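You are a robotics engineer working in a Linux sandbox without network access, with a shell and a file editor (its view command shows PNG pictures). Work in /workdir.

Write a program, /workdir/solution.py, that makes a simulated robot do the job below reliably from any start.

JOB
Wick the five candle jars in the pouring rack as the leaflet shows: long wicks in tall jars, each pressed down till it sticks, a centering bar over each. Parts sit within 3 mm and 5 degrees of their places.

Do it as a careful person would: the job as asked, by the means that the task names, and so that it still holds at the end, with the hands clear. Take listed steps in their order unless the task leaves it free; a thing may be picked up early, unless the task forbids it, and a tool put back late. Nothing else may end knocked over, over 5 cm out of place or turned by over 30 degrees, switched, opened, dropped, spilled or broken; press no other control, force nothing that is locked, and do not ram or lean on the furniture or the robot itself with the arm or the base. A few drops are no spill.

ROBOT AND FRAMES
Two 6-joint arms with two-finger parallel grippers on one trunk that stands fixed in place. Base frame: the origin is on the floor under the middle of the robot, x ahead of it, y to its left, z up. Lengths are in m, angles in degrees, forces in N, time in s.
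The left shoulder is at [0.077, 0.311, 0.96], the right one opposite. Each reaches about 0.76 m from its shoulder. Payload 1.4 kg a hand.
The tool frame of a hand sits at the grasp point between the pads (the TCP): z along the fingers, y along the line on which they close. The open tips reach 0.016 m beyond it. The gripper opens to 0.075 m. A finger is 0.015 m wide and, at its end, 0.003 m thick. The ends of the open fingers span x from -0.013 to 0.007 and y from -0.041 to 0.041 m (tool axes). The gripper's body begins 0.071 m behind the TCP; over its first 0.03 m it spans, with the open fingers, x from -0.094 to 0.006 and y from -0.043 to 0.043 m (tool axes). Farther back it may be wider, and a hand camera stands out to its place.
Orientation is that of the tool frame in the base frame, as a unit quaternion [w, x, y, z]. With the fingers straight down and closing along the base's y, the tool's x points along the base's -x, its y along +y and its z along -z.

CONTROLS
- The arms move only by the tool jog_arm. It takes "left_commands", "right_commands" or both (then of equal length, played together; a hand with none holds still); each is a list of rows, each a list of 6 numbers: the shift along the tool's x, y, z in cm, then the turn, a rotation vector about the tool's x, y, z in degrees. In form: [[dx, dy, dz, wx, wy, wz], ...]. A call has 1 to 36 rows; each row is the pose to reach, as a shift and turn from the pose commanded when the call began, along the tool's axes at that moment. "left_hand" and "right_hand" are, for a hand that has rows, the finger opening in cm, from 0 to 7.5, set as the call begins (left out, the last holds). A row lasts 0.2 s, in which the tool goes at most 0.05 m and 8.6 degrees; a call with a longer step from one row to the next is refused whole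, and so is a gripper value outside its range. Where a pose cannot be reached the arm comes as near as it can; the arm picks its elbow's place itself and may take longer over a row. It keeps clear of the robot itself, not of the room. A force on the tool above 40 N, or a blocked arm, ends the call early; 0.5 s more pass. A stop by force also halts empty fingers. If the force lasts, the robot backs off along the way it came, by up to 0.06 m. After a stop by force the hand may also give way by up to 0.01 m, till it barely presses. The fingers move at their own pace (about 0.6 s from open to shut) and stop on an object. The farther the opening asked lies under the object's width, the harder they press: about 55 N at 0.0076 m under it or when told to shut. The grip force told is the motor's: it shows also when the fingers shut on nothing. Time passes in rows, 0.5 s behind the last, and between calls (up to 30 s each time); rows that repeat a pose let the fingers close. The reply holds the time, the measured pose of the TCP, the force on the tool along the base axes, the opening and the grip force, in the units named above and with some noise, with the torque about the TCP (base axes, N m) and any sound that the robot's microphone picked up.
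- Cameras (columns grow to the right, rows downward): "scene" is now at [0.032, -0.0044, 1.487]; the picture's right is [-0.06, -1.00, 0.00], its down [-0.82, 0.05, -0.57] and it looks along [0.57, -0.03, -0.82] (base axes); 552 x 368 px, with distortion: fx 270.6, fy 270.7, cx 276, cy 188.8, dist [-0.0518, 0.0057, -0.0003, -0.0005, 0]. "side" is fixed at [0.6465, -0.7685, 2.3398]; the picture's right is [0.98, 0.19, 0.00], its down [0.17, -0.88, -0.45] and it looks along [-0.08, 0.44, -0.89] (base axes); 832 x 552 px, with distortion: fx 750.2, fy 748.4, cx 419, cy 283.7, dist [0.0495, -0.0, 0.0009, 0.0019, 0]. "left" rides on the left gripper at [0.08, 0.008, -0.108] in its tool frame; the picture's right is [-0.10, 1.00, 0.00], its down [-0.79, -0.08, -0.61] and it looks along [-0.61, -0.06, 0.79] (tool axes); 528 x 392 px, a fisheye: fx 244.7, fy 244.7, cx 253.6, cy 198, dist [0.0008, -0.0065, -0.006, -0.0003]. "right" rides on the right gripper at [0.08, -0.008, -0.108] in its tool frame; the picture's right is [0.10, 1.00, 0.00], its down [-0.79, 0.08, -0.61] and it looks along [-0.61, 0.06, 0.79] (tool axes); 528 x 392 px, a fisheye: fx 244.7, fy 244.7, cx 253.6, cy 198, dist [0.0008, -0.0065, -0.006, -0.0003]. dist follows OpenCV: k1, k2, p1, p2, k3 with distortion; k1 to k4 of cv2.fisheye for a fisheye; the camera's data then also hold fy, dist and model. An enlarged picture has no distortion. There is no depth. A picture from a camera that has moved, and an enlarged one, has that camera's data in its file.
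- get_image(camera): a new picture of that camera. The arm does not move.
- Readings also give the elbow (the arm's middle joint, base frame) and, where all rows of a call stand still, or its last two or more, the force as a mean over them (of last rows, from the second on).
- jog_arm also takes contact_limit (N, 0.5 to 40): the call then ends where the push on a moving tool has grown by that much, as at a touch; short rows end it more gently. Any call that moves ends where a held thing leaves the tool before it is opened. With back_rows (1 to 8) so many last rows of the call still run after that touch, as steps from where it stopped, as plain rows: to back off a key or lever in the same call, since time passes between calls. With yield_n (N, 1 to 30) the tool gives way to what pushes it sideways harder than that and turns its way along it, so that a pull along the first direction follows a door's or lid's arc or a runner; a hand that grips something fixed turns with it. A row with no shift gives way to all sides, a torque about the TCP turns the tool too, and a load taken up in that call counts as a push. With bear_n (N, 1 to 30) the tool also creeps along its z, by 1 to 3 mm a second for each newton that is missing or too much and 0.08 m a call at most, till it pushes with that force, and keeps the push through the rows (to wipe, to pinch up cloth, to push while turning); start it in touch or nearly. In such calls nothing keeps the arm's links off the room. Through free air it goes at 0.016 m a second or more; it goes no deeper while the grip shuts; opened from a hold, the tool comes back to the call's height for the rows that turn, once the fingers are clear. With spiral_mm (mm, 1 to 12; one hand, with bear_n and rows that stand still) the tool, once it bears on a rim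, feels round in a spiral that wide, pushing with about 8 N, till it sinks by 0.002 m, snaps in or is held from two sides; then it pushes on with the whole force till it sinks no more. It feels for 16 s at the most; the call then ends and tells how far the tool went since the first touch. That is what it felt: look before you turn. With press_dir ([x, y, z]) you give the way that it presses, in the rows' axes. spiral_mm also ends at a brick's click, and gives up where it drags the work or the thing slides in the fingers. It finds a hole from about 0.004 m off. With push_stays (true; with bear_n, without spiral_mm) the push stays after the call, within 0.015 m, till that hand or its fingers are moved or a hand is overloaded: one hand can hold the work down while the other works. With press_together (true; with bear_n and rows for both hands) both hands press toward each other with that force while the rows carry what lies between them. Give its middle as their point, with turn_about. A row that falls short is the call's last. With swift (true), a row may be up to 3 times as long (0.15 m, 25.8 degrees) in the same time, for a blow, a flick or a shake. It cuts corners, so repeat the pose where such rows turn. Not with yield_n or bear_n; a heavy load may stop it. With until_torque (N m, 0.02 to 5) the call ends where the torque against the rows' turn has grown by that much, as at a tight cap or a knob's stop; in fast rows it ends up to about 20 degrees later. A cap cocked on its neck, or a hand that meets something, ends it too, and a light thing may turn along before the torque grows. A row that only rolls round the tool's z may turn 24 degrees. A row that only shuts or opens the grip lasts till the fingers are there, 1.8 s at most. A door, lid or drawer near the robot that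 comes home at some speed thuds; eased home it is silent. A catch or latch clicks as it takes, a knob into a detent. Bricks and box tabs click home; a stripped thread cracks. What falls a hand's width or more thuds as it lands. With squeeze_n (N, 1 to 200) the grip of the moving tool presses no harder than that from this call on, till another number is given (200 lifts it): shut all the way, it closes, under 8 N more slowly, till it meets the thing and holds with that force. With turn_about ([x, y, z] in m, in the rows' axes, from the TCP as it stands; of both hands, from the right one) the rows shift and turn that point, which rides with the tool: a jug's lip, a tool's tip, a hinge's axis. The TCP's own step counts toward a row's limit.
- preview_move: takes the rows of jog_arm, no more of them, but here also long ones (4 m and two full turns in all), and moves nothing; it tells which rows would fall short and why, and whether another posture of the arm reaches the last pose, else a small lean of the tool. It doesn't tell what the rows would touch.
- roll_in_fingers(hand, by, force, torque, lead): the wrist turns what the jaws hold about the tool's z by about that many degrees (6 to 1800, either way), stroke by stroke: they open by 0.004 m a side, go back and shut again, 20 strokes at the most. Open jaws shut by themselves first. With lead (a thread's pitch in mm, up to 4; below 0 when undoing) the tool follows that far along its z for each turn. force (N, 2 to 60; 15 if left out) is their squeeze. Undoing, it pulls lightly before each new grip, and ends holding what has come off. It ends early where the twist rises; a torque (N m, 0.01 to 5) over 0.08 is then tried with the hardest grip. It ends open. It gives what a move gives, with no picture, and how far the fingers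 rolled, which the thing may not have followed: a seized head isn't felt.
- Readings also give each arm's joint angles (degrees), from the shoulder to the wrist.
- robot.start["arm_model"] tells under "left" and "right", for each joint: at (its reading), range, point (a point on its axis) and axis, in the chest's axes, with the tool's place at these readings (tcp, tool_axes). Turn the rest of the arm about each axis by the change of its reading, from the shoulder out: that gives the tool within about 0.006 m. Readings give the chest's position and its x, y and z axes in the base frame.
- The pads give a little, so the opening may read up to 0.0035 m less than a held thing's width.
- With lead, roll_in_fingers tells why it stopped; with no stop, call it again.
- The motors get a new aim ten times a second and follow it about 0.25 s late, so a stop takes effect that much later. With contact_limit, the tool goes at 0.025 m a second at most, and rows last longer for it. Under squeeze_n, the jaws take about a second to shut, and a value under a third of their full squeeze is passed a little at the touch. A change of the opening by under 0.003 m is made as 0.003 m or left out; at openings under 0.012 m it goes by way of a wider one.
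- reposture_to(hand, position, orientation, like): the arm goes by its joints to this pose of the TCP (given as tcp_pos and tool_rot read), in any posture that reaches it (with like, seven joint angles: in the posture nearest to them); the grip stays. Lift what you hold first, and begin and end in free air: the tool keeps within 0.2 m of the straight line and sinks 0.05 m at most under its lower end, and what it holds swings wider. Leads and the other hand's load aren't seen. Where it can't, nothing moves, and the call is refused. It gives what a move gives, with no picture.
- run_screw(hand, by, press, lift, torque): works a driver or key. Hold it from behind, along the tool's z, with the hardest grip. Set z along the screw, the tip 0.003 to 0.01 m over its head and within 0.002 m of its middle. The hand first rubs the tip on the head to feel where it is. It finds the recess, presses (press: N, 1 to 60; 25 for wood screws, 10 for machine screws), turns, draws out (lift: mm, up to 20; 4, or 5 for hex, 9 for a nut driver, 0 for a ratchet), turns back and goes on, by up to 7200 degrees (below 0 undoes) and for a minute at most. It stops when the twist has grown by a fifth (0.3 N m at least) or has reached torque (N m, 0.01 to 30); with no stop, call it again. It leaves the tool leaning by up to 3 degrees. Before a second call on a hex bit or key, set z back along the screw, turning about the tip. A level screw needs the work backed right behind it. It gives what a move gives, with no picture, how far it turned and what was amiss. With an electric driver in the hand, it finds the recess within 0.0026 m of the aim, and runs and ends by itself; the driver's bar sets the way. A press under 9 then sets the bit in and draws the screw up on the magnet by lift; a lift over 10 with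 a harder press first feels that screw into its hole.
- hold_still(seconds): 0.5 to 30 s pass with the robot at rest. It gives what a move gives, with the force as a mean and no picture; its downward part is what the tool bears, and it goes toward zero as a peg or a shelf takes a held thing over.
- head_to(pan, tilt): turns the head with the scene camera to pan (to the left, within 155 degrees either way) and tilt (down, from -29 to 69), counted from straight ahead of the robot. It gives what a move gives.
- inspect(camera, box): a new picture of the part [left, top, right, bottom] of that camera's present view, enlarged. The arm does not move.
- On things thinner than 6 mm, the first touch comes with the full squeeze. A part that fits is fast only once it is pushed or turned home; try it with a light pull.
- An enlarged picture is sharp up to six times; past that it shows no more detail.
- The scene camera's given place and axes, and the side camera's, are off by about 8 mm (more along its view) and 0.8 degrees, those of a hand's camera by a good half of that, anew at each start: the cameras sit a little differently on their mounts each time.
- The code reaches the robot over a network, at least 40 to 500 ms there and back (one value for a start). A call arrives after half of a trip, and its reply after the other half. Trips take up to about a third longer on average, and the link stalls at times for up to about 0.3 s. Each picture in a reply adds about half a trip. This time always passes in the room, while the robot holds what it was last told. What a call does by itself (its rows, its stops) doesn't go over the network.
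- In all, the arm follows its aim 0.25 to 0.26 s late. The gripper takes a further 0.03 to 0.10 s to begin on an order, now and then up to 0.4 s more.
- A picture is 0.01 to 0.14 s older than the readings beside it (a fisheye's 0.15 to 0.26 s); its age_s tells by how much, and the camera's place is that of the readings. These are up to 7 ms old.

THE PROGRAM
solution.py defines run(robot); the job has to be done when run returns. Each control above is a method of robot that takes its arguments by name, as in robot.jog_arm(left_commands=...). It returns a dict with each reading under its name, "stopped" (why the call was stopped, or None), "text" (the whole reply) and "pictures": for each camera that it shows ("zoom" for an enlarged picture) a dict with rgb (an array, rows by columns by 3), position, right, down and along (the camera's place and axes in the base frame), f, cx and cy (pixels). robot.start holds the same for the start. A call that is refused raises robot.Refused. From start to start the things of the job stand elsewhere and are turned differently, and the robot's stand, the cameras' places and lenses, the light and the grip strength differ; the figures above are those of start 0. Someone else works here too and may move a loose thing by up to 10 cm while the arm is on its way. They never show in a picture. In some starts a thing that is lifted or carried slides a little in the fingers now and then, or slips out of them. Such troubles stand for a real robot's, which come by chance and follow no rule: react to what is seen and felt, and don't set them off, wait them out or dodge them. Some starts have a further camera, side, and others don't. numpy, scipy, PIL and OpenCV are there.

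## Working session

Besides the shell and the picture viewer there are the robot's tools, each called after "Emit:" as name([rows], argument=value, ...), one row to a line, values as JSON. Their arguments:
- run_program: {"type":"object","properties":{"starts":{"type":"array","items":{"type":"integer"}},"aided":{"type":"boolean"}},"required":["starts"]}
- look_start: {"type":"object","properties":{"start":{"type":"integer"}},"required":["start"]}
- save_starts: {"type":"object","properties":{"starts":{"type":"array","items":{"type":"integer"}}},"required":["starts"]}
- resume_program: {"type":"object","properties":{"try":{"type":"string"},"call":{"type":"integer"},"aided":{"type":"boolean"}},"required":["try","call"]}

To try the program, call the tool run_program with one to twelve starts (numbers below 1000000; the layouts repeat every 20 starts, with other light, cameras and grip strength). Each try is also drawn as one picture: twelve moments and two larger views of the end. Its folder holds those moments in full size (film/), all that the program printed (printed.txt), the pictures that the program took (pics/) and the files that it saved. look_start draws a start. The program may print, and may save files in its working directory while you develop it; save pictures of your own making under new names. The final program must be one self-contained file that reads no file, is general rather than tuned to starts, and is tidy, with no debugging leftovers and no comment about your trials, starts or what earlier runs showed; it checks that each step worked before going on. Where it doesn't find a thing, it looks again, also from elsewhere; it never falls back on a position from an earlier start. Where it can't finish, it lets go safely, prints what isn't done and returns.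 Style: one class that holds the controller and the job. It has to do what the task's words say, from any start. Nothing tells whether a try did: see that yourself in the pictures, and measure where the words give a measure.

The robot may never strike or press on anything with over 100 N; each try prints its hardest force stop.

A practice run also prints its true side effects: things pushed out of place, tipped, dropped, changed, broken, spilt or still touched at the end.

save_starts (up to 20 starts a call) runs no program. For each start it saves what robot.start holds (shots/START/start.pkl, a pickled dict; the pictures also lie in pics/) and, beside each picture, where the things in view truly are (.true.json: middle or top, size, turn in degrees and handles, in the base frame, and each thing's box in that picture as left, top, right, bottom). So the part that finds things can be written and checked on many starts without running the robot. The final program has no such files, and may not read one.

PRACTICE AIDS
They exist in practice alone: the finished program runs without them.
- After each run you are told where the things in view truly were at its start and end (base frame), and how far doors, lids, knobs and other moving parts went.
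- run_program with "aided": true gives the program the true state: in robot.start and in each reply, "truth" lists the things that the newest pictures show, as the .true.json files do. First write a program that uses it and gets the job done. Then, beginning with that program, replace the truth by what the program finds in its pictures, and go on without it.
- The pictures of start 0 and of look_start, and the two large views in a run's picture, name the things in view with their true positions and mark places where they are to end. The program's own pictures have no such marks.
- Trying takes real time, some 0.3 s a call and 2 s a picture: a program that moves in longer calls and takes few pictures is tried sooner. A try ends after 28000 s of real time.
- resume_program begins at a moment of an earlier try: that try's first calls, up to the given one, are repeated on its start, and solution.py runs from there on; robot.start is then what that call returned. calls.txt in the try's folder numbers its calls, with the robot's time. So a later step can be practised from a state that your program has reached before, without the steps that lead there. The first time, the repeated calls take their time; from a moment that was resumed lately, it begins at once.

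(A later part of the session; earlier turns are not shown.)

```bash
        joints = backward(arm, reading[None])[0][0]
        nominal, points, axes = forward(arm, joints)
        load = (np.cross(carry(nominal, [0, 0, -0.1]) - points, -UP) * axes).sum(1)[1:5]
        tool, points, axes = forward(arm, joints + own[OFFSET] + np.r_[0, own[SAG] * load, 0])
        tool = tool @ inverse(nominal) @ reading @ frame(own[TIP])
        foot = frame(arm.points[0])
        tool = nudged(nudged(foot, own[BASE]) @ inverse(foot) @ tool, own[PLAY])
        by_joint = np.vstack([np.cross(axes, tool[:3, 3] - own[BASE][:3] - points).T, axes.T])
        slopes = np.zeros((6, len(self.state)))
        slopes[:, arm.states] = np.hstack([
            by_joint, by_joint[:, 1:5] * load, lever(tool[:3, 3] - arm.points[0]),
            twice(tool[:3, :3])[:, :3], np.zeros((6, 6)), np.eye(6)])
        return tool, slopes

    def chained(self, parent, pose, states):
        """A frame given in its parent's frame: its world pose and dependence on the state."""
        origin, parent_slopes = self.locate(parent)
        world = origin @ pose
        slopes = lever(world[:3, 3] - origin[:3, 3]) @ parent_slopes
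        slopes[:, states] += twice(origin[:3, :3])
        return world, slopes

    def locate(self, item):
        """World pose, and its dependence on the state, of a part, a hand or the world (None)."""
        if item is None:
            return np.eye(4), np.zeros((6, len(self.state)))
        if isinstance(item, str):
            return self.true_tool(item, self.arms[item].reading)
        return self.chained(item.parent, nudged(item.pose, self.state[item.states]), item.states)

    def where(self, item):
        return self.locate(item)[0]

    def camera(self, hand):
        arm = self.arms[hand]
        states = arm.states[MOUNT]
        return self.chained(hand, nudged(arm.mount, self.state[states]), states)

    def relative(self, hand, item):
        """The camera's pose, an item's pose, and how the item moves as that camera sees it."""
        (camera, camera_slopes), (pose, slopes) = self.camera(hand), self.locate(item)
        return camera, pose, slopes - lever(pose[:3, 3] - camera[:3, 3]) @ camera_slopes

    def add_part(self, part, pose, spread):
        """Enter a part at a world pose, or start its estimate afresh there."""
        if part.states is None:
            part.states = np.arange(6) + len(self.state)
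            self.state = np.r_[self.state, np.zeros(6)]
            self.covariance = np.pad(self.covariance, (0, 6))
        if not any(part is known for known in self.parts):
            self.parts.append(part)
        part.pose, part.parent = pose, None
        self.state[part.states] = 0
        self.covariance[part.states] = self.covariance[:, part.states] = 0
        self.loosen(part, spread)

    def drop_part(self, part):
        self.parts = [known for known in self.parts if known is not part]

    def loosen(self, part, spread, axes=np.eye(3)):
        """Allow for a part having moved by `spread` along and about the given world axes."""
        mapping = twice(self.where(part.parent)[:3, :3].T @ axes) * np.array(spread)
        self.covariance[np.ix_(part.states, part.states)] += mapping @ mapping.T

    def attach(self, part, parent):
        """From now on the part moves with `parent`."""
        (pose, slopes), (origin, parent_slopes) = self.locate(part), self.locate(parent)
        mapping = np.eye(len(self.state))
        mapping[part.states] = twice(origin[:3, :3].T) @ (
            slopes - lever(pose[:3, 3] - origin[:3, 3]) @ parent_slopes)
        self.covariance = mapping @ self.covariance @ mapping.T
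        part.pose, part.parent = inverse(origin) @ pose, parent
        self.state[part.states] = 0

    def correct(self, measure):
        """An iterated Kalman step; `measure` gives errors of unit spread and their slopes."""
        before = self.state.copy()
        for _ in range(3):
            error, slopes = measure()
            error = error + slopes @ (self.state - before)
            shared = self.covariance @ slopes.T
            gain = shared @ np.linalg.inv(slopes @ shared + np.eye(len(error)))
            self.state = before + gain @ error
        self.covariance -= gain @ shared.T
        self.covariance = (self.covariance + self.covariance.T) / 2
        for part in self.parts:
            part.pose = nudged(part.pose, self.state[part.states])
            self.state[part.states] = 0

    def constrain(self, part, support, pose, spread):
        """The part lies at `pose` in the frame of `support`, within `spread` per axis."""
        def measure():
            (actual, slopes), (origin, origin_slopes) = self.locate(part), self.locate(support)
            weights = twice(origin[:3, :3].T) / np.array(spread)[:, None]
            slopes = slopes - lever(actual[:3, 3] - origin[:3, 3]) @ origin_slopes
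            return weights @ twist_between(actual, origin @ pose), weights @ slopes
        self.correct(measure)

    def note_motion(self, hand, reading):
        """The part of an arm's error that no model explains is forgotten as the arm moves on."""
        arm = self.arms[hand]
        change = twist_between(arm.reading, reading)
        travel = np.linalg.norm(change[:3]) + 0.2 * np.linalg.norm(change[3:])
        arm.reading = reading
        if travel > 0.3 * MM:
            kept, states = np.exp(-0.02 - travel / 0.2), arm.states[PLAY]
            self.state[states] *= kept
            self.covariance[states] *= kept
            self.covariance[:, states] *= kept
            self.covariance[states, states] += (1 - kept ** 2) * PLAY_SPREAD ** 2

    # ------------------------------------------------------------ seeing

    def new_view(self, hand, picture):
        self.note_motion(hand, camera_pose(picture) @ inverse(self.arms[hand].mount))
        image = cv2.GaussianBlur(np.log(picture["rgb"].astype(np.float32) + 20), (0, 0), 0.8)
        steps = np.linalg.norm(np.diff(image[::3], axis=1), axis=2)
        grain = max(0.008, 2.5 * float(np.percentile(steps, 40)))
        return SimpleNamespace(hand=hand, picture=picture, image=image, grain=grain, maps={})

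    def look(self, hand, points=None):
        """A picture from a hand: all of its view, or enlarged to show the given world points."""
        if points is None:
            return self.new_view(hand, self.robot.get_image(camera=hand)["pictures"][hand])
        lens = self.arms[hand].lens
        size = np.array(lens["rgb"].shape[1::-1])
        pixels = project(lens, self.camera(hand)[0], points)
        low = np.array([lens["cx"], lens["cy"]]) - [205, 185]
        high = np.minimum(low + [410, 370], size - 1)
        pixels = np.clip(pixels, low, high)
        half = np.maximum(np.ptp(pixels, axis=0) / 2 + 8, 40)
        middle = np.clip((pixels.min(0) + pixels.max(0)) / 2, low + 40, high - 40)
        box = np.r_[np.maximum(middle - half, low), np.minimum(middle + half, high)]
        reply = self.robot.inspect(camera=hand, box=[int(side) for side in box])
        return self.new_view(hand, reply["pictures"]["zoom"])

    def screens(self, but=None):
        """A test for which world points are hidden from an eye by the hands or known parts."""
        hands = [(inverse(self.where(hand)), hand_solids(self.arms[hand].opening, camera=False))
                 for hand in HANDS]
        others = [(part, self.where(part)) for part in self.parts if part is not but]

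        def hidden(eye, points):
            result = np.zeros(len(points), bool)
            for into, solids in hands:
                local_eye, local = carry(into, eye), carry(into, points)
                for (_, planes), shift in solids:
                    result |= hidden_by_solid(local_eye - shift, local - shift, planes, 0.8 * MM)
            rays = unit(points - eye)
            for part, pose in others:
                offset = carry(pose, UP * part.height / 2) - eye
                if part.kind == "rack" or np.linalg.norm(np.cross(rays, offset), axis=1).min() < 0.05:
                    into = inverse(pose)
                    result |= hidden_by_part(part, carry(into, eye), carry(into, points), own=False)
            return result
        return hidden

    def seen_edges(self, view, camera, part, pose, hidden):
        """The part's visible edge points, their pixels and normals, and their share of all."""
        eye = carry(inverse(pose), camera[:3, 3])
        points, facing = outline(part.edges, eye)
        if part.kind != "fingers":
            facing &= ~hidden_by_part(part, eye, points, own=True)
        points, tangents = carry(pose, points[facing]), part.edges[facing, 3:6] @ pose[:3, :3].T
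        pixels = project(view.picture, camera, points)
        along = project(view.picture, camera, points + 1e-4 * tangents) - pixels
        shown = in_picture(view.picture, pixels)
        if hidden is not None and shown.any():
            shown[shown] = ~hidden(camera[:3, 3], points[shown])
        return points[shown], pixels[shown], unit(along[shown, ::-1] * [1, -1]), shown.mean()

    def pixel_slopes(self, view, camera, pose, points):
        """How the points' pixels move with a twist of the part."""
        pixels = project(view.picture, camera, points)
        by_shift = np.stack([project(view.picture, camera, points + 1e-5 * axis) - pixels
                             for axis in np.eye(3)], axis=2) / 1e-5
        return np.concatenate([by_shift, np.cross((points - pose[:3, 3])[:, None], by_shift)], axis=2)

    def refine(self, view, camera, part, pose, expected, spread, reach, hidden):
        """Fit a part's edges from a pose that is within `reach` pixels of the truth."""
        prior = np.linalg.inv(spread)
        for trials, reach in ((40, reach), (12, min(reach, 4)), (1, 2)):
            points, pixels, normals, share = self.seen_edges(view, camera, part, pose, hidden)
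            if len(points) < 15:
                return None
            slopes = np.einsum("ni,nij->nj", normals, self.pixel_slopes(view, camera, pose, points))
            scale = np.linalg.norm(slopes[:, :3], axis=1)
            noise = np.hypot(0.25, 0.08 * MM * scale) * np.sqrt(max(len(points) / 25, 1))
            width = float(np.clip(0.2 * MM * np.median(scale), 0.7, 1.6))
            scatter = np.linalg.inv(prior + 5 * slopes.T @ slopes / len(points) / reach ** 2 * 3)
            starts = self.random.normal(size=(trials, 6)) @ np.linalg.cholesky(scatter).T
            starts[0] = 0
            widths = [w for w in (reach / 3, reach / 5) if w > width] + [width]
            twist, target, support = settle(edge_peaks(view, pixels, normals, int(reach) + 3), slopes,
                                            noise, prior, twist_between(pose, expected), starts, widths)
            pose = nudged(pose, twist)
        weights = np.sqrt(support) / noise
        left, values, right = np.linalg.svd(slopes * weights[:, None], full_matrices=False)
        strain = twist_between(expected, pose)
        return SimpleNamespace(pose=pose, camera=camera, quality=support.mean(), share=share,
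                               strain=strain @ prior @ strain, weights=values[:, None] * right,
                               error=left.T @ ((target - slopes @ twist) * weights),
                               points=points, support=support)

    def match(self, view, camera, part, guesses, spread, hidden):
        """The best fit of a part near any of the guessed poses, or None if it is out of sight."""
        trials = []
        for guess in guesses:
            points, pixels, _, _ = self.seen_edges(view, camera, part, guess, None)
            if len(points) < 15:
                continue
            moves = self.pixel_slopes(view, camera, guess, points[::4])
            mean = moves.mean(0)
            shift_spread = mean @ spread @ mean.T
            by_shift = spread @ mean.T @ np.linalg.inv(shift_spread)
            rest = spread - by_shift @ mean @ spread
            reach = 3 * np.sqrt(np.linalg.eigvalsh(shift_spread)[-1])
            warp = 2.5 * np.sqrt(np.einsum("nij,jk,nik->n", moves, rest, moves).mean())
            if reach < 8 and len(guesses) == 1:
                trials.append((1.0, guess, guess, max(reach, warp, 4)))
                continue
            shrink = int(np.clip(max(reach / 25, np.ptp(pixels, axis=0).max() / 130), 1, 6))
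            count = 1 if len(guesses) > 8 else int(np.clip((warp / shrink) ** 2, 1, 60))
            for number in range(count):
                twist = self.random.multivariate_normal(np.zeros(6), rest, check_valid="ignore")
                pose = nudged(guess, twist) if number else guess
                _, pixels, normals, _ = self.seen_edges(view, camera, part, pose, hidden)
                if len(pixels) >= 15:
                    step = 1 + len(pixels) // 90
                    score, shift = best_shift(view, pixels[::step], normals[::step], reach, shrink)
                    trials.append((score, nudged(pose, by_shift @ shift), guess,
                                   np.clip(warp, 2 + shrink, 4 + 3 * shrink)))
        fits = [self.refine(view, camera, part, pose, guess, spread, min(reach, 20), hidden)
                for _, pose, guess, reach in sorted(trials, key=lambda trial: -trial[0])[:4]]
        return max(filter(None, fits), key=lambda fit: fit.quality - 0.004 * fit.strain, default=None)

    def absorb(self, hand, item, fit):
        """Feed a fit of a part, or of the hand's own fingers, to the filter."""
        seen = inverse(fit.camera) @ fit.pose

        def measure():
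            camera, pose, slopes = self.relative(hand, item)
            weights = fit.weights @ twice(fit.camera[:3, :3] @ camera[:3, :3].T)
            return weights @ twist_between(pose, camera @ seen) + fit.error, weights @ slopes
        self.correct(measure)

    def fit_known(self, view, item, model=None, slack=(0.15 * MM, 0.15 * DEG)):
        """Fit a part (or a model that rides on the item) where the filter expects it."""
        camera, pose, slopes = self.relative(view.hand, item)
        spread = 2 * slopes @ self.covariance @ slopes.T + np.diag(np.repeat(slack, 3) ** 2)
        hidden = None if model else self.screens(but=item)
        return self.match(view, camera, model or item, [pose], spread, hidden)

E
cat > dev/mk.sh <<'E'
#!/bin/bash
# builds main.py from src; solution.py = main.py + optional dev hook
cd /workdir; cat src/[a-z]_*.py > main.py; if [ -n "$1" ]; then cat main.py "$@" > solution.py; fi
E
chmod +x dev/mk.sh; dev/mk.sh
cat > dev/t1.py <<'E'
import sys,pickle,time;sys.path[:0]=['dev','.']
import main as m;from main import *;from sheet import sheet
np.set_printoptions(precision=2,suppress=True,linewidth=200)
def overlay(view,fits,k=1.5):
    im=cv2.resize(view.picture['rgb'],None,fx=k,fy=k,interpolation=cv2.INTER_CUBIC)
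    for f in fits:
        if f is None: continue
        for x,s in zip(project(view.picture,f.camera,f.points),f.support):
            cv2.circle(im,tuple(int(a) for a in np.round(((x+.5)*k-.5)*8)),8,(0,255,0) if s>.4 else (255,0,0),-1,cv2.LINE_AA,3)
    return im
def part_of(t):
    n=t['name'];kind=n.split()[-1];size={'short':'short','tall':'tall','long':'tall'}.get(n.split()[0]);p=new_part(kind,size)
    return p,level_frame([*t['centre'][:2],round(t['foot_top_z'][0]/.011-.18)*.011+.002],t['yaw']*DEG)
def feed(w,l):
    w.reply=l['read']
    for h in HANDS:w.arms[h].opening=l['read'][h+'_width'];w.note_motion(h,w.reading(h))
    return w.new_view(l['h'],l['pic'])
if __name__=='__main__':
  ims=[]
  for run in('005_start1','005_start9','005_start14'):
    st=pickle.load(open(f'runs/{run}/start.pkl','rb'));L=pickle.load(open(f'runs/{run}/log.pkl','rb'))
    w=CandleWicker(SimpleNamespace(start=st))
    a=w.arms['right'];q=np.array([[.3,.4,1.2,.9,1.2,-1.]]);print(backward(a,forward(a,q[0])[0][None]))
    for t in st['truth']:
        if t['tilt']==0:p,T=part_of(t);w.add_part(p,T,[MM,MM,.1*MM,.1*DEG,.1*DEG,.5*DEG])
    rack=[p for p in w.parts if p.kind=='rack'][0];out=[];t0=time.time()
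    for l in L:
        v=feed(w,l)
        if l['tag']=='finger':
            f=w.fit_known(v,l['h'],SimpleNamespace(kind='fingers',edges=np.vstack(finger_edges(l['read'][l['h']+'_width']))));w.absorb(l['h'],l['h'],f)
            print(l['h'],round(f.quality,2),round(f.strain,1),w.state[w.arms[l['h']].states[MOUNT]]*np.repeat([1000,57.3],3))
            if run=='005_start1' and l['h']=='left':ims.append(overlay(v,[f]))
        if l['tag']=='calz':
            f=w.fit_known(v,rack);out.append(f'{f.quality:.2f}/{f.strain:.0f}')
            if f.quality>.5:w.absorb(l['h'],rack,f)
    print(' '.join(out),time.time()-t0)
    for h in HANDS:x=w.state[w.arms[h].states];print(x[:10]/DEG,x[10:13]/MM,x[13:16]/DEG,x[TIP]/MM,x[MOUNT]*np.repeat([1000,57.3],3))
    pickle.dump((w.state,w.covariance,[p.pose for p in w.parts]),open(f'dev/{run}.pkl','wb'))
  sheet(ims,'v/a.png',3,600,600)
E
export OMP_NUM_THREADS=1; python3 dev/t1.py
```

```text
(array([[ 0.3,  0.4,  1.2,  0.9,  1.2, -1. ]]), array([0.32]))
left 0.95 10.3 [-5.78 -3.09  6.27  0.01  1.76  0.09]
left 0.87 17.1 [-6.13 -2.89  5.5   0.16  1.93  0.04]
left 0.71 20.6 [-5.94 -3.5   4.36  0.17  1.99 -0.31]
right 0.96 4.6 [ 0.58  0.38  2.43 -0.06  1.34  0.4 ]
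right 0.74 18.3 [-0.21 -0.86  1.8  -0.04  1.7  -0.22]
right 0.73 6.4 [-0.27 -1.58  1.35 -0.07  1.74 -0.56]
0.81/3 0.78/10 0.82/4 0.80/10 0.72/7 0.79/5 0.82/5 0.82/9 0.81/3 0.78/2 0.74/2 0.77/3 0.81/7 0.82/8 0.80/2 0.81/7 0.77/2 0.80/4 0.81/2 0.83/3 0.82/7 0.82/4 0.85/1 0.74/21 0.83/14 0.67/6 0.84/10 0.81/3 0.77/2 0.83/17 0.77/5 0.81/10 0.80/7 0.79/4 0.83/9 0.80/12 0.80/1 0.81/3 0.82/4 0.81/2 0.81/2 0.80/3 0.82/1 0.79/3 3.526669979095459
[ 0.08 -1.38  0.17 -3.43 -1.48  0.78  3.39 -2.67  6.34 12.27] [-15.13   4.75  -4.54] [-0.02 -0.41  0.03] [ 0.88  0.28 -0.86] [-4.83 -3.75  4.74  0.03  1.4  -0.33]
[ 0.04 -0.17  0.43  1.85  1.72  0.56  1.89 -1.    6.82 11.91] [ 8.34  4.13 -3.36] [ 0.19 -0.92  0.08] [ 1.1   0.41 -1.61] [ 1.43 -1.88  2.12 -0.27  0.86 -0.53]
(array([[ 0.3,  0.4,  1.2,  0.9,  1.2, -1. ]]), array([0.32]))
left 0.91 5.4 [ 6.01  0.03 -0.1   0.33  1.22  0.39]
left 0.79 14.9 [ 5.27 -0.23 -0.98  0.3   1.58  0.27]
left 0.69 20.4 [ 5.39  0.58 -1.66  0.26  1.56  0.69]
right 0.93 4.9 [ 0.52 -4.37 -2.19  0.56  1.25 -0.11]
right 0.75 17.6 [ 0.46 -4.61 -2.1   0.42  1.21 -0.11]
right 0.61 21.0 [ 1.07 -2.71 -2.48  0.59  1.11  0.74]
0.79/1 0.84/10 0.84/11 0.80/9 0.79/8 0.84/5 0.80/8 0.83/2 0.82/6 0.81/4 0.82/3 0.83/3 0.81/2 0.72/4 0.82/2 0.81/5 0.82/1 0.83/2 0.84/3 0.81/3 0.83/5 0.82/4 0.73/1 0.75/9 0.78/10 0.75/7 0.79/12 0.68/5 0.77/3 0.79/8 0.83/3 0.73/1 0.77/4 0.66/3 0.67/2 0.80/1 0.81/5 0.78/1 0.73/1 0.74/5 0.73/6 0.69/2 0.81/2 0.69/3 3.6680490970611572
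[ 0.4  -1.19  0.77  2.17  2.34 -4.28  2.54 -0.94  6.77 12.4 ] [ 9.9  -7.82 -7.2 ] [-0.11 -0.83 -0.2 ] [ 0.83  0.47 -2.89] [ 6.64  0.48 -1.37  0.19  0.97  0.69]
[ 0.63 -0.61  1.31  0.05  2.11 -2.58  2.92 -1.86  8.03  6.9 ] [ 6.15  2.61 -1.3 ] [ 0.39 -1.01  0.11] [ 0.94  0.68 -2.45] [ 1.88 -3.2  -2.3   0.38  0.72  0.67]
(array([[ 0.3,  0.4,  1.2,  0.9,  1.2, -1. ]]), array([0.32]))
left 0.94 2.7 [ 0.28  0.54  2.78  0.22  0.98 -0.07]
left 0.79 15.4 [-0.24 -0.04  2.18  0.13  1.24 -0.3 ]
left 0.64 14.4 [-0.12  1.11  1.83  0.24  1.16  0.2 ]
right 0.86 3.6 [ 0.58  1.38  0.34 -1.02 -0.02 -0.31]
right 0.68 6.8 [ 0.81  3.79  0.95 -0.64 -0.09  0.61]
right 0.7 1.5 [ 0.85  4.37  0.93 -0.56 -0.09  0.83]
0.82/1 0.84/8 0.81/10 0.81/2 0.83/7 0.83/9 0.81/1 0.75/4 0.83/4 0.81/2 0.80/9 0.81/9 0.84/3 0.85/2 0.83/12 0.86/3 0.76/7 0.82/3 0.82/2 0.83/3 0.80/0 0.78/2 0.75/1 0.85/1 0.82/1 0.80/3 0.80/2 0.82/1 0.79/1 0.76/2 0.85/1 0.80/1 0.78/3 0.81/1 0.82/2 0.83/4 0.84/1 0.84/2 0.82/2 0.85/1 0.76/0 0.72/1 0.81/0 0.81/2 3.5588271617889404
[-0.26 -0.34  0.63 -3.93 -1.62 -0.81  2.03 -0.7   5.07 10.87] [-12.39   4.13   0.08] [-0.01 -0.84  0.09] [ 1.62 -0.84 -2.15] [1.24 0.95 2.19 0.14 0.49 0.2 ]
[-0.11 -0.89  0.64 -2.01  0.21 -0.97  1.98 -1.58  5.59  4.35] [-7.51  2.15 -1.59] [-0.08 -0.26 -0.  ] [-2.37  2.15 -0.13] [ 0.87  4.45  0.92 -0.52 -0.11  0.85]
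```

```bash
cd /workdir && ls -R src dev && wc -l src/* && cat src/a_head.py
```

```text
dev:
005_start1.pkl
005_start14.pkl
005_start9.pkl
base.py
cal.pkl
dev_layouts.py
e1.py
e2.py
e3.py
ed.py
f1.py
f2.py
f3.py
f4.py
g1.py
kin.py
mk.sh
reach.py
sheet.py
t1.py

src:
a_head.py
b_vision.py
c_filter.py
  376 src/a_head.py
  112 src/b_vision.py
  286 src/c_filter.py
  774 total
"""Wick five candle jars in the pouring rack: jars, then wicks, then centering bars.

One Kalman filter holds the reading errors of both arms, the mounts of the hand
cameras and the pose of every part. It is fed by fitting edge models of the parts
to enlarged hand-camera pictures. The filter's world frame is the base frame,
shifted so that the top of the work board lies exactly at z = BOARD.
"""
import itertools
from types import SimpleNamespace

import cv2
import numpy as np
from scipy.ndimage import gaussian_filter1d
from scipy.spatial import ConvexHull
from scipy.spatial.transform import Rotation

HANDS = ("left", "right")
JOINTS = [0, 1, 3, 4, 5, 6]             # the six joints among the seven readings
UP = np.array([0.0, 0.0, 1.0])
MM = 0.001
DEG = np.pi / 180

# Sizes (m). Each part's origin is the middle of its foot, z up.
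BOARD, BOARD_THICKNESS = 0.75, 0.011
RACK_HALF = (0.1948, 0.0389)
RACK_PLATE, RACK_PITCH = 0.0066, 0.078
RING_OUTER, RING_OUTER_TOP = 0.0328, 0.0178
RING_INNER, RING_INNER_TOP = 0.0255, 0.0167
JAR_RADIUS, JAR_WALL, JAR_FLOOR = 0.025, 0.0025, 0.005
JAR_HEIGHT = {"short": 0.048, "tall": 0.066}
WICK_HEIGHT = {"short": 0.074, "tall": 0.092}
WICK_RADIUS, TAB_RADIUS, TAB_THICKNESS = 0.0015, 0.009, 0.001
COLLAR_RADIUS, COLLAR_TOP = 0.0026, 0.006
BAR_HALF = (0.033, 0.008)
BAR_UNDERSIDE, BAR_TOP, BAR_HOLE = 0.005, 0.013, 0.0023
FOOT_INNER, FOOT_HALF_WIDTH = 0.0255, 0.007
LEAFLET_ORDER = ("short", "tall", "short", "tall", "short")

# The camera-side face of a finger lies at x = FINGER_FACE; its outline as (thickness, z).
FINGER_FACE = 0.0065
FINGER_OUTLINE = ((0.0020, 0.016), (0.0062, -0.0115), (0.0220, -0.049))

# An arm's share of the filter's state, and how well each entry is known at first.
OFFSET, SAG, BASE, TIP, MOUNT, PLAY = (slice(0, 6), slice(6, 10), slice(10, 16),
                                       slice(16, 19), slice(19, 25), slice(25, 31))
PLAY_SPREAD = np.array([0.5 * MM] * 3 + [0.1 * DEG] * 3)
ARM_SPREAD = np.r_[np.array([1, 1.2, 1.2, 3, 2.5, 3]) * DEG, np.array([1, 1.5, 2.5, 2]) * DEG,
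                   [12 * MM] * 3, [0.4 * DEG] * 3, [1 * MM] * 3,
                   [3.5 * MM] * 3, [0.5 * DEG] * 3, PLAY_SPREAD]
USUAL_SAG = np.array([2.0, -2.6, 5.0, 2.5]) * DEG       # per metre of lever


# ---------------------------------------------------------------- geometry

def unit(v):
    return v / np.maximum(np.linalg.norm(v, axis=-1, keepdims=True), 1e-12)


def turn(vector):
    """The rotation matrix of a rotation vector."""
    return cv2.Rodrigues(np.asarray(vector, float))[0]


def frame(position=(0, 0, 0), rotation=None):
    pose = np.eye(4)
    pose[:3, 3] = position
    if rotation is not None:
        pose[:3, :3] = rotation
    return pose


def inverse(pose):
    return frame(-pose[:3, :3].T @ pose[:3, 3], pose[:3, :3].T)


def carry(pose, points):
    return np.asarray(points) @ pose[..., :3, :3].swapaxes(-1, -2) + pose[..., None, :3, 3].squeeze(
        -2 if pose.ndim == 2 else ())


def nudged(pose, twist):
    """A pose shifted, and turned about its own origin, along its parent's axes."""
    return frame(pose[:3, 3] + twist[:3], turn(twist[3:]) @ pose[:3, :3])


def shifted(pose, shift):
    return frame(pose[:3, 3] + shift, pose[:3, :3])


def twist_between(start, end):
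    rotation = Rotation.from_matrix(end[:3, :3] @ start[:3, :3].T)
    return np.r_[end[:3, 3] - start[:3, 3], rotation.as_rotvec()]


def lever(arm):
    """Maps a twist about one point to the same motion about a point `arm` away."""
    matrix = np.eye(6)
    matrix[:3, 3:] = np.cross(np.eye(3), arm).T
    return matrix


def twice(rotation):
    return np.kron(np.eye(2), rotation)


def tilt_of(pose):
    return np.arccos(np.clip(pose[2, 2], -1, 1))


def yaw_of(pose):
    return np.arctan2(pose[1, 0], pose[0, 0])


def level_frame(position, yaw=0.0):
    return frame(position, turn(UP * yaw))


def tool_frame(position, heading, lean):
    """Fingers down, the camera looking along `heading`, the tips leaning that way by `lean`."""
    return frame(position, turn(UP * heading) @ turn([0, np.pi - lean, 0]))


def convex(corners):
    """A convex solid as its corners and bounding planes."""
    corners = np.array(corners, float)
    return corners, np.unique(ConvexHull(corners).equations.round(6), axis=0)


def block(xs, ys, zs):
    return convex(list(itertools.product(xs, ys, zs)))


def finger(side):
    """The solids of one finger, its pad at y = 0."""
    (tip, z0), (waist, z1), (root, z2) = FINGER_OUTLINE
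    sections = [(z0, -0.005, tip + 0.001), (z1, -0.030, waist + 0.001), (-0.034, -0.051, 0.017),
                (z2, -0.088, root + 0.001), (-0.073, -0.094, root + 0.002)]
    return [convex([(x, side * y, z) for z, back, thick in pair
                    for x in (back, FINGER_FACE) for y in (0, thick)])
            for pair in zip(sections, sections[1:])]


FINGERS = {side: finger(side) for side in (-1, 1)}
PALM = [block((-0.094, 0.006), (-0.05, 0.05), (-0.101, -0.071)),
        block((-0.094, -0.010), (-0.036, 0.036), (-0.27, -0.101))]
CAMERA_BODY = [block((0.072, 0.106), (-0.022, 0.022), (-0.134, -0.100)),
               block((-0.02, 0.08), (-0.014, 0.014), (-0.126, -0.108))]
BAR_BODY = block((-BAR_HALF[0], BAR_HALF[0]), (-BAR_HALF[1], BAR_HALF[1]), (BAR_UNDERSIDE, BAR_TOP))


def hand_solids(opening, camera=True):
    """The hand as (solid, its shift in the tool frame)."""
    solids = [(solid, np.array([0, side * opening / 2, 0]))
              for side in (-1, 1) for solid in FINGERS[side]]
    return solids + [(solid, np.zeros(3)) for solid in PALM + (CAMERA_BODY if camera else [])]


def hidden_by_solid(eye, points, planes, margin):
    """Which sight lines pass through a convex solid grown by `margin`."""
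    start = planes[:, :3] @ eye + planes[:, 3] - margin
    rate = (points - eye) @ planes[:, :3].T
    rate[np.abs(rate) < 1e-12] = 1e-12
    crossing = -start / rate
    enter = np.where(rate < 0, crossing, 0).max(1)
    leave = np.where(rate > 0, crossing, 1).min(1)
    return np.maximum(enter, 0) < np.minimum(leave, 1)


def hidden_by_tube(eye, points, inner, outer, low, high):
    """Which sight lines pass through the wall of an upright tube."""
    ray = points - eye
    rise = np.where(np.abs(ray[:, 2]) < 1e-9, 1e-9, ray[:, 2])
    ends = np.sort([(low - eye[2]) / rise, (high - eye[2]) / rise], axis=0)
    enter, leave = np.maximum(ends[0], 0), np.minimum(ends[1], 1)
    flat = ray[:, :2]
    nearest = np.clip(-(flat @ eye[:2]) / np.maximum((flat ** 2).sum(1), 1e-12), enter, leave)
    near, first, last = (np.linalg.norm(eye[:2] + t[:, None] * flat, axis=1)
                         for t in (nearest, enter, leave))
    return (enter < leave) & (near < outer) & (np.maximum(first, last) > inner)


def hidden_by_part(part, eye, points, own):
    """Which points (in the part's frame) the part hides; `own` for points on its own edges."""
    grow = -0.9 * MM if own else 0.7 * MM
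    if part.kind == "jar":
        top = part.height + (-0.6 * MM if own else grow)
        return (hidden_by_tube(eye, points, JAR_RADIUS - JAR_WALL - grow, JAR_RADIUS + grow, MM, top)
                | hidden_by_tube(eye, points, -1, JAR_RADIUS + grow, MM, JAR_FLOOR - MM))
    if part.kind == "wick":
        return hidden_by_tube(eye, points, -1, WICK_RADIUS + grow, 0, part.height + grow)
    if part.kind == "bar":
        return hidden_by_solid(eye, points, BAR_BODY[1], -0.3 * MM if own else grow)
    return np.any([hidden_by_tube(eye - seat, points - seat, RING_INNER - grow, RING_OUTER + grow,
                                  MM, RING_OUTER_TOP + 2 * min(grow, 0))
                   for seat in map(ring_seat, range(5))], axis=0)


def ring_seat(index):
    return np.array([(index - 2) * RACK_PITCH, 0, 0])


# ---------------------------------------------------------------- edge models
# A row is a point, its tangent, the radius of the rounding whose outline is seen
# there, and two directions: the edge shows if the eye lies towards either of them.

def circle_edge(radius, z, count, rounding=0.0, outward=0.0, upward=1.0, middle=(0, 0, 0)):
    angle = (np.arange(count) + 0.5) * 2 * np.pi / count
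    radial = np.c_[np.cos(angle), np.sin(angle), 0 * angle]
    facing = outward * radial + upward * UP
    return np.c_[middle + radius * radial + z * UP, np.cross(UP, radial),
                 np.full(count, rounding), facing, facing]


def line_edge(start, end, count, rounding=0.0, faces=((0, 0, 0), (0, 0, 0))):
    start, end = np.array(start, float), np.array(end, float)
    points = start + np.outer((np.arange(count) + 0.5) / count, end - start)
    return np.c_[points, np.tile(np.r_[unit(end - start), rounding, faces[0], faces[1]], (count, 1))]


def rod_edges(radius, low, high, count):
    return [line_edge(UP * low, UP * high, count, side * radius) for side in (-1, 1)]


def block_edges(low, high, spacing):
    low, high, axes, edges = np.array(low), np.array(high), np.eye(3), []
    for a, b, c in ((0, 1, 2), (1, 2, 0), (2, 0, 1)):
        for i, j in itertools.product((0, 1), repeat=2):
            start = low + (high - low) * (axes[b] * i + axes[c] * j)
            length = high[a] - low[a]
            edges.append(line_edge(start, start + axes[a] * length, max(2, round(length / spacing)),
                                   faces=(axes[b] * (2 * i - 1), axes[c] * (2 * j - 1))))
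    return edges


def rack_edges():
    edges = block_edges((-RACK_HALF[0], -RACK_HALF[1], 0), (*RACK_HALF, RACK_PLATE), 0.012)
    edges = [edge for edge in edges if edge[0, 2] > RACK_PLATE - 1e-6]
    for seat in map(ring_seat, range(5)):
        edges += [circle_edge(RING_OUTER, RING_OUTER_TOP, 44, middle=seat),
                  circle_edge(RING_INNER, RING_INNER_TOP, 44, middle=seat),
                  circle_edge(RING_INNER, RACK_PLATE, 24, outward=-1, upward=-0.25, middle=seat)]
    return edges


def jar_edges(height):
    lip = JAR_WALL / 2
    return [circle_edge(JAR_RADIUS - lip, height - lip, 80, -lip, outward=-1, upward=0.1),
            circle_edge(JAR_RADIUS - lip, height - lip, 80, lip, outward=1, upward=0.1),
            circle_edge(JAR_RADIUS - JAR_WALL, JAR_FLOOR, 36, outward=-1, upward=0),
            circle_edge(JAR_RADIUS - lip, lip, 40, -lip, outward=1, upward=0),
            circle_edge(JAR_RADIUS - lip, lip, 40, lip, outward=-1, upward=-0.1),
            *rod_edges(JAR_RADIUS, 0.002, height - 0.002, 14)]


def wick_edges(height):
    rim = TAB_THICKNESS / 2
    return [circle_edge(TAB_RADIUS, TAB_THICKNESS, 48, outward=-1, upward=0),
            circle_edge(TAB_RADIUS, rim, 48, outward=1, upward=0),
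            circle_edge(WICK_RADIUS, height, 20, outward=-1, upward=0),
            *rod_edges(COLLAR_RADIUS, TAB_THICKNESS, COLLAR_TOP, 3),
            *rod_edges(WICK_RADIUS, COLLAR_TOP + 0.002, height, 26)]


def bar_edges():
    length, width = BAR_HALF
    edges = block_edges((-length, -width, BAR_UNDERSIDE), (length, width, BAR_TOP), 0.0025)
    for low, high in ((-length, -FOOT_INNER), (FOOT_INNER, length)):
        foot = block_edges((low, -FOOT_HALF_WIDTH, 0), (high, FOOT_HALF_WIDTH, BAR_UNDERSIDE), 0.004)
        edges += [edge for edge in foot if edge[0, 2] < BAR_UNDERSIDE - 1e-6]
    return edges + [circle_edge(BAR_HOLE, BAR_TOP, 20),
                    circle_edge(BAR_HOLE, BAR_UNDERSIDE, 20, upward=-1)]


def finger_edges(opening):
    edges = []
    for side in (-1, 1):
        corners = np.array([(FINGER_FACE, side * (opening / 2 + y), z) for y, z in FINGER_OUTLINE])
        for start, end in zip(corners, corners[1:]):
            edges.append(line_edge(start + 0.1 * (end - start), end - 0.1 * (end - start), 20))
        edges.append(line_edge(corners[0] - [0, side * 1.6 * MM, 0],
                               corners[0] - [0, side * 0.8 * MM, 0], 3))
    return edges


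def outline(edges, eye):
    """Where the edges are seen from `eye`, and which of them face it."""
    middle, tangent, rounding = edges[:, :3], edges[:, 3:6], edges[:, 6:7]
    sight = middle - eye
    facing = np.minimum((sight * edges[:, 7:10]).sum(1), (sight * edges[:, 10:13]).sum(1)) <= 0
    across = sight - tangent * (sight * tangent).sum(1, keepdims=True)
    sine = np.minimum(np.abs(rounding) / np.linalg.norm(across, axis=1, keepdims=True), 0.99)
    across = unit(across)
    points = (middle + rounding * np.sqrt(1 - sine ** 2) * np.cross(tangent, across)
              - np.abs(rounding) * sine * across)
    return points, facing


def surface_points(kind, height):
    """Points on a part's surface, for keeping clear of it."""
    if kind == "jar":
        rings = [circle_edge(JAR_RADIUS, z, 24) for z in np.linspace(0, height, 6)]
    elif kind == "wick":
        rings = [circle_edge(TAB_RADIUS, 0, 8), line_edge((0, 0, 0), UP * (height + 0.003), 16)]
    elif kind == "bar":
        rings = block_edges((-BAR_HALF[0], -BAR_HALF[1], 0), (*BAR_HALF, BAR_TOP), 0.008)
    else:
        rings = [circle_edge(RING_OUTER, height, 16, middle=ring_seat(k)) for k in range(5)]
        rings += block_edges((-RACK_HALF[0], -RACK_HALF[1], 0), (*RACK_HALF, RACK_PLATE), 0.015)
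    return np.vstack(rings)[:, :3]


def new_part(kind, size=None):
    height = {"jar": JAR_HEIGHT.get(size), "wick": WICK_HEIGHT.get(size),
              "bar": BAR_TOP, "rack": RING_OUTER_TOP + 0.002}[kind]
    edges = {"jar": lambda: jar_edges(height), "wick": lambda: wick_edges(height),
             "bar": bar_edges, "rack": rack_edges}[kind]()
    return SimpleNamespace(kind=kind, size=size, height=height, edges=np.vstack(edges),
                           skin=surface_points(kind, height), pose=np.eye(4), parent=None,
                           states=None, name=f"{size} {kind}" if size else kind)


# ---------------------------------------------------------------- arm kinematics

def arm_geometry(start, hand):
    """The joints' axes in the base frame, with the arm stretched ahead at right angles."""
    model = start["arm_model"][hand]
    chest = frame(start["chest position"], np.array(start["chest axes"]).T)
    tool = frame(model["tcp"], Rotation.from_matrix(np.array(model["tool_axes"]).T).as_matrix())
    arm = SimpleNamespace(zero=np.radians(model["at"])[JOINTS], tool=chest @ tool,
                          limits=np.radians(model["range"])[JOINTS],
                          points=carry(chest, np.array(model["point"])[JOINTS]),
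                          axes=unit(np.array(model["axis"])[JOINTS] @ chest[:3, :3].T))
    zero = np.radians([0, 0, 90, 0, 90, 0])
    arm.tool, arm.points, arm.axes = forward(arm, zero)
    arm.zero = zero
    return arm


def forward(arm, joints):
    """The tool's pose, and a point and the direction of each joint's axis."""
    moved, points, axes = np.eye(4), [], []
    for point, axis, angle in zip(arm.points, arm.axes, joints - arm.zero):
        points.append(carry(moved, point))
        axes.append(moved[:3, :3] @ axis)
        rotation = turn(axis * angle)
        moved = moved @ frame(point - rotation @ point, rotation)
    return moved @ arm.tool, np.array(points), np.array(axes)


def backward(arm, poses):
    """Joint angles (elbow up) for a stack of tool poses, and their margins to the limits."""
    points = arm.points
    wrist_home = np.array([points[4, 0], points[0, 1], points[5, 2]])
    wrist = poses[:, :3, :3] @ carry(inverse(arm.tool), wrist_home) + poses[:, :3, 3]
    swing = np.arctan2(wrist[:, 1] - points[0, 1], wrist[:, 0] - points[0, 0])
    unswing = Rotation.from_rotvec(-np.outer(swing, UP)).as_matrix()
    change = unswing @ poses[:, :3, :3] @ arm.tool[:3, :3].T
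    pitch = np.arctan2(-change[:, 2, 0], change[:, 0, 0])
    pitch = np.where(pitch < -np.pi / 2, pitch + 2 * np.pi, pitch)
    side = np.arcsin(np.clip(change[:, 1, 0], -1, 1))
    roll = np.arctan2(-change[:, 1, 2], change[:, 1, 1])
    flat = points[:, 0] + 1j * points[:, 2]
    upper, lower = flat[2] - flat[1], flat[3] - flat[2]
    radius = np.hypot(*(wrist[:, :2] - points[0, :2]).T)
    span = (points[0, 0] + radius + 1j * wrist[:, 2] - flat[1]
            - (wrist_home[0] + 1j * wrist_home[2] - flat[3]) * np.exp(-1j * pitch))
    cosine = (abs(span) ** 2 - abs(upper) ** 2 - abs(lower) ** 2) / (2 * abs(upper) * abs(lower))
    bend = np.arccos(np.clip(cosine, -1, 1))
    elbow = bend + np.angle(lower / upper)
    shoulder = np.angle((upper + lower * np.exp(-1j * elbow)) / span)
    signs = np.sign(arm.axes[range(6), [2, 1, 1, 1, 2, 0]])
    joints = arm.zero + signs * np.c_[swing, shoulder, elbow, pitch - shoulder - elbow, side, roll]
    margin = np.minimum(joints - arm.limits[:, 0], arm.limits[:, 1] - joints).min(1)
    return joints, np.minimum(margin, (bend - 18 * DEG) / 2)
```

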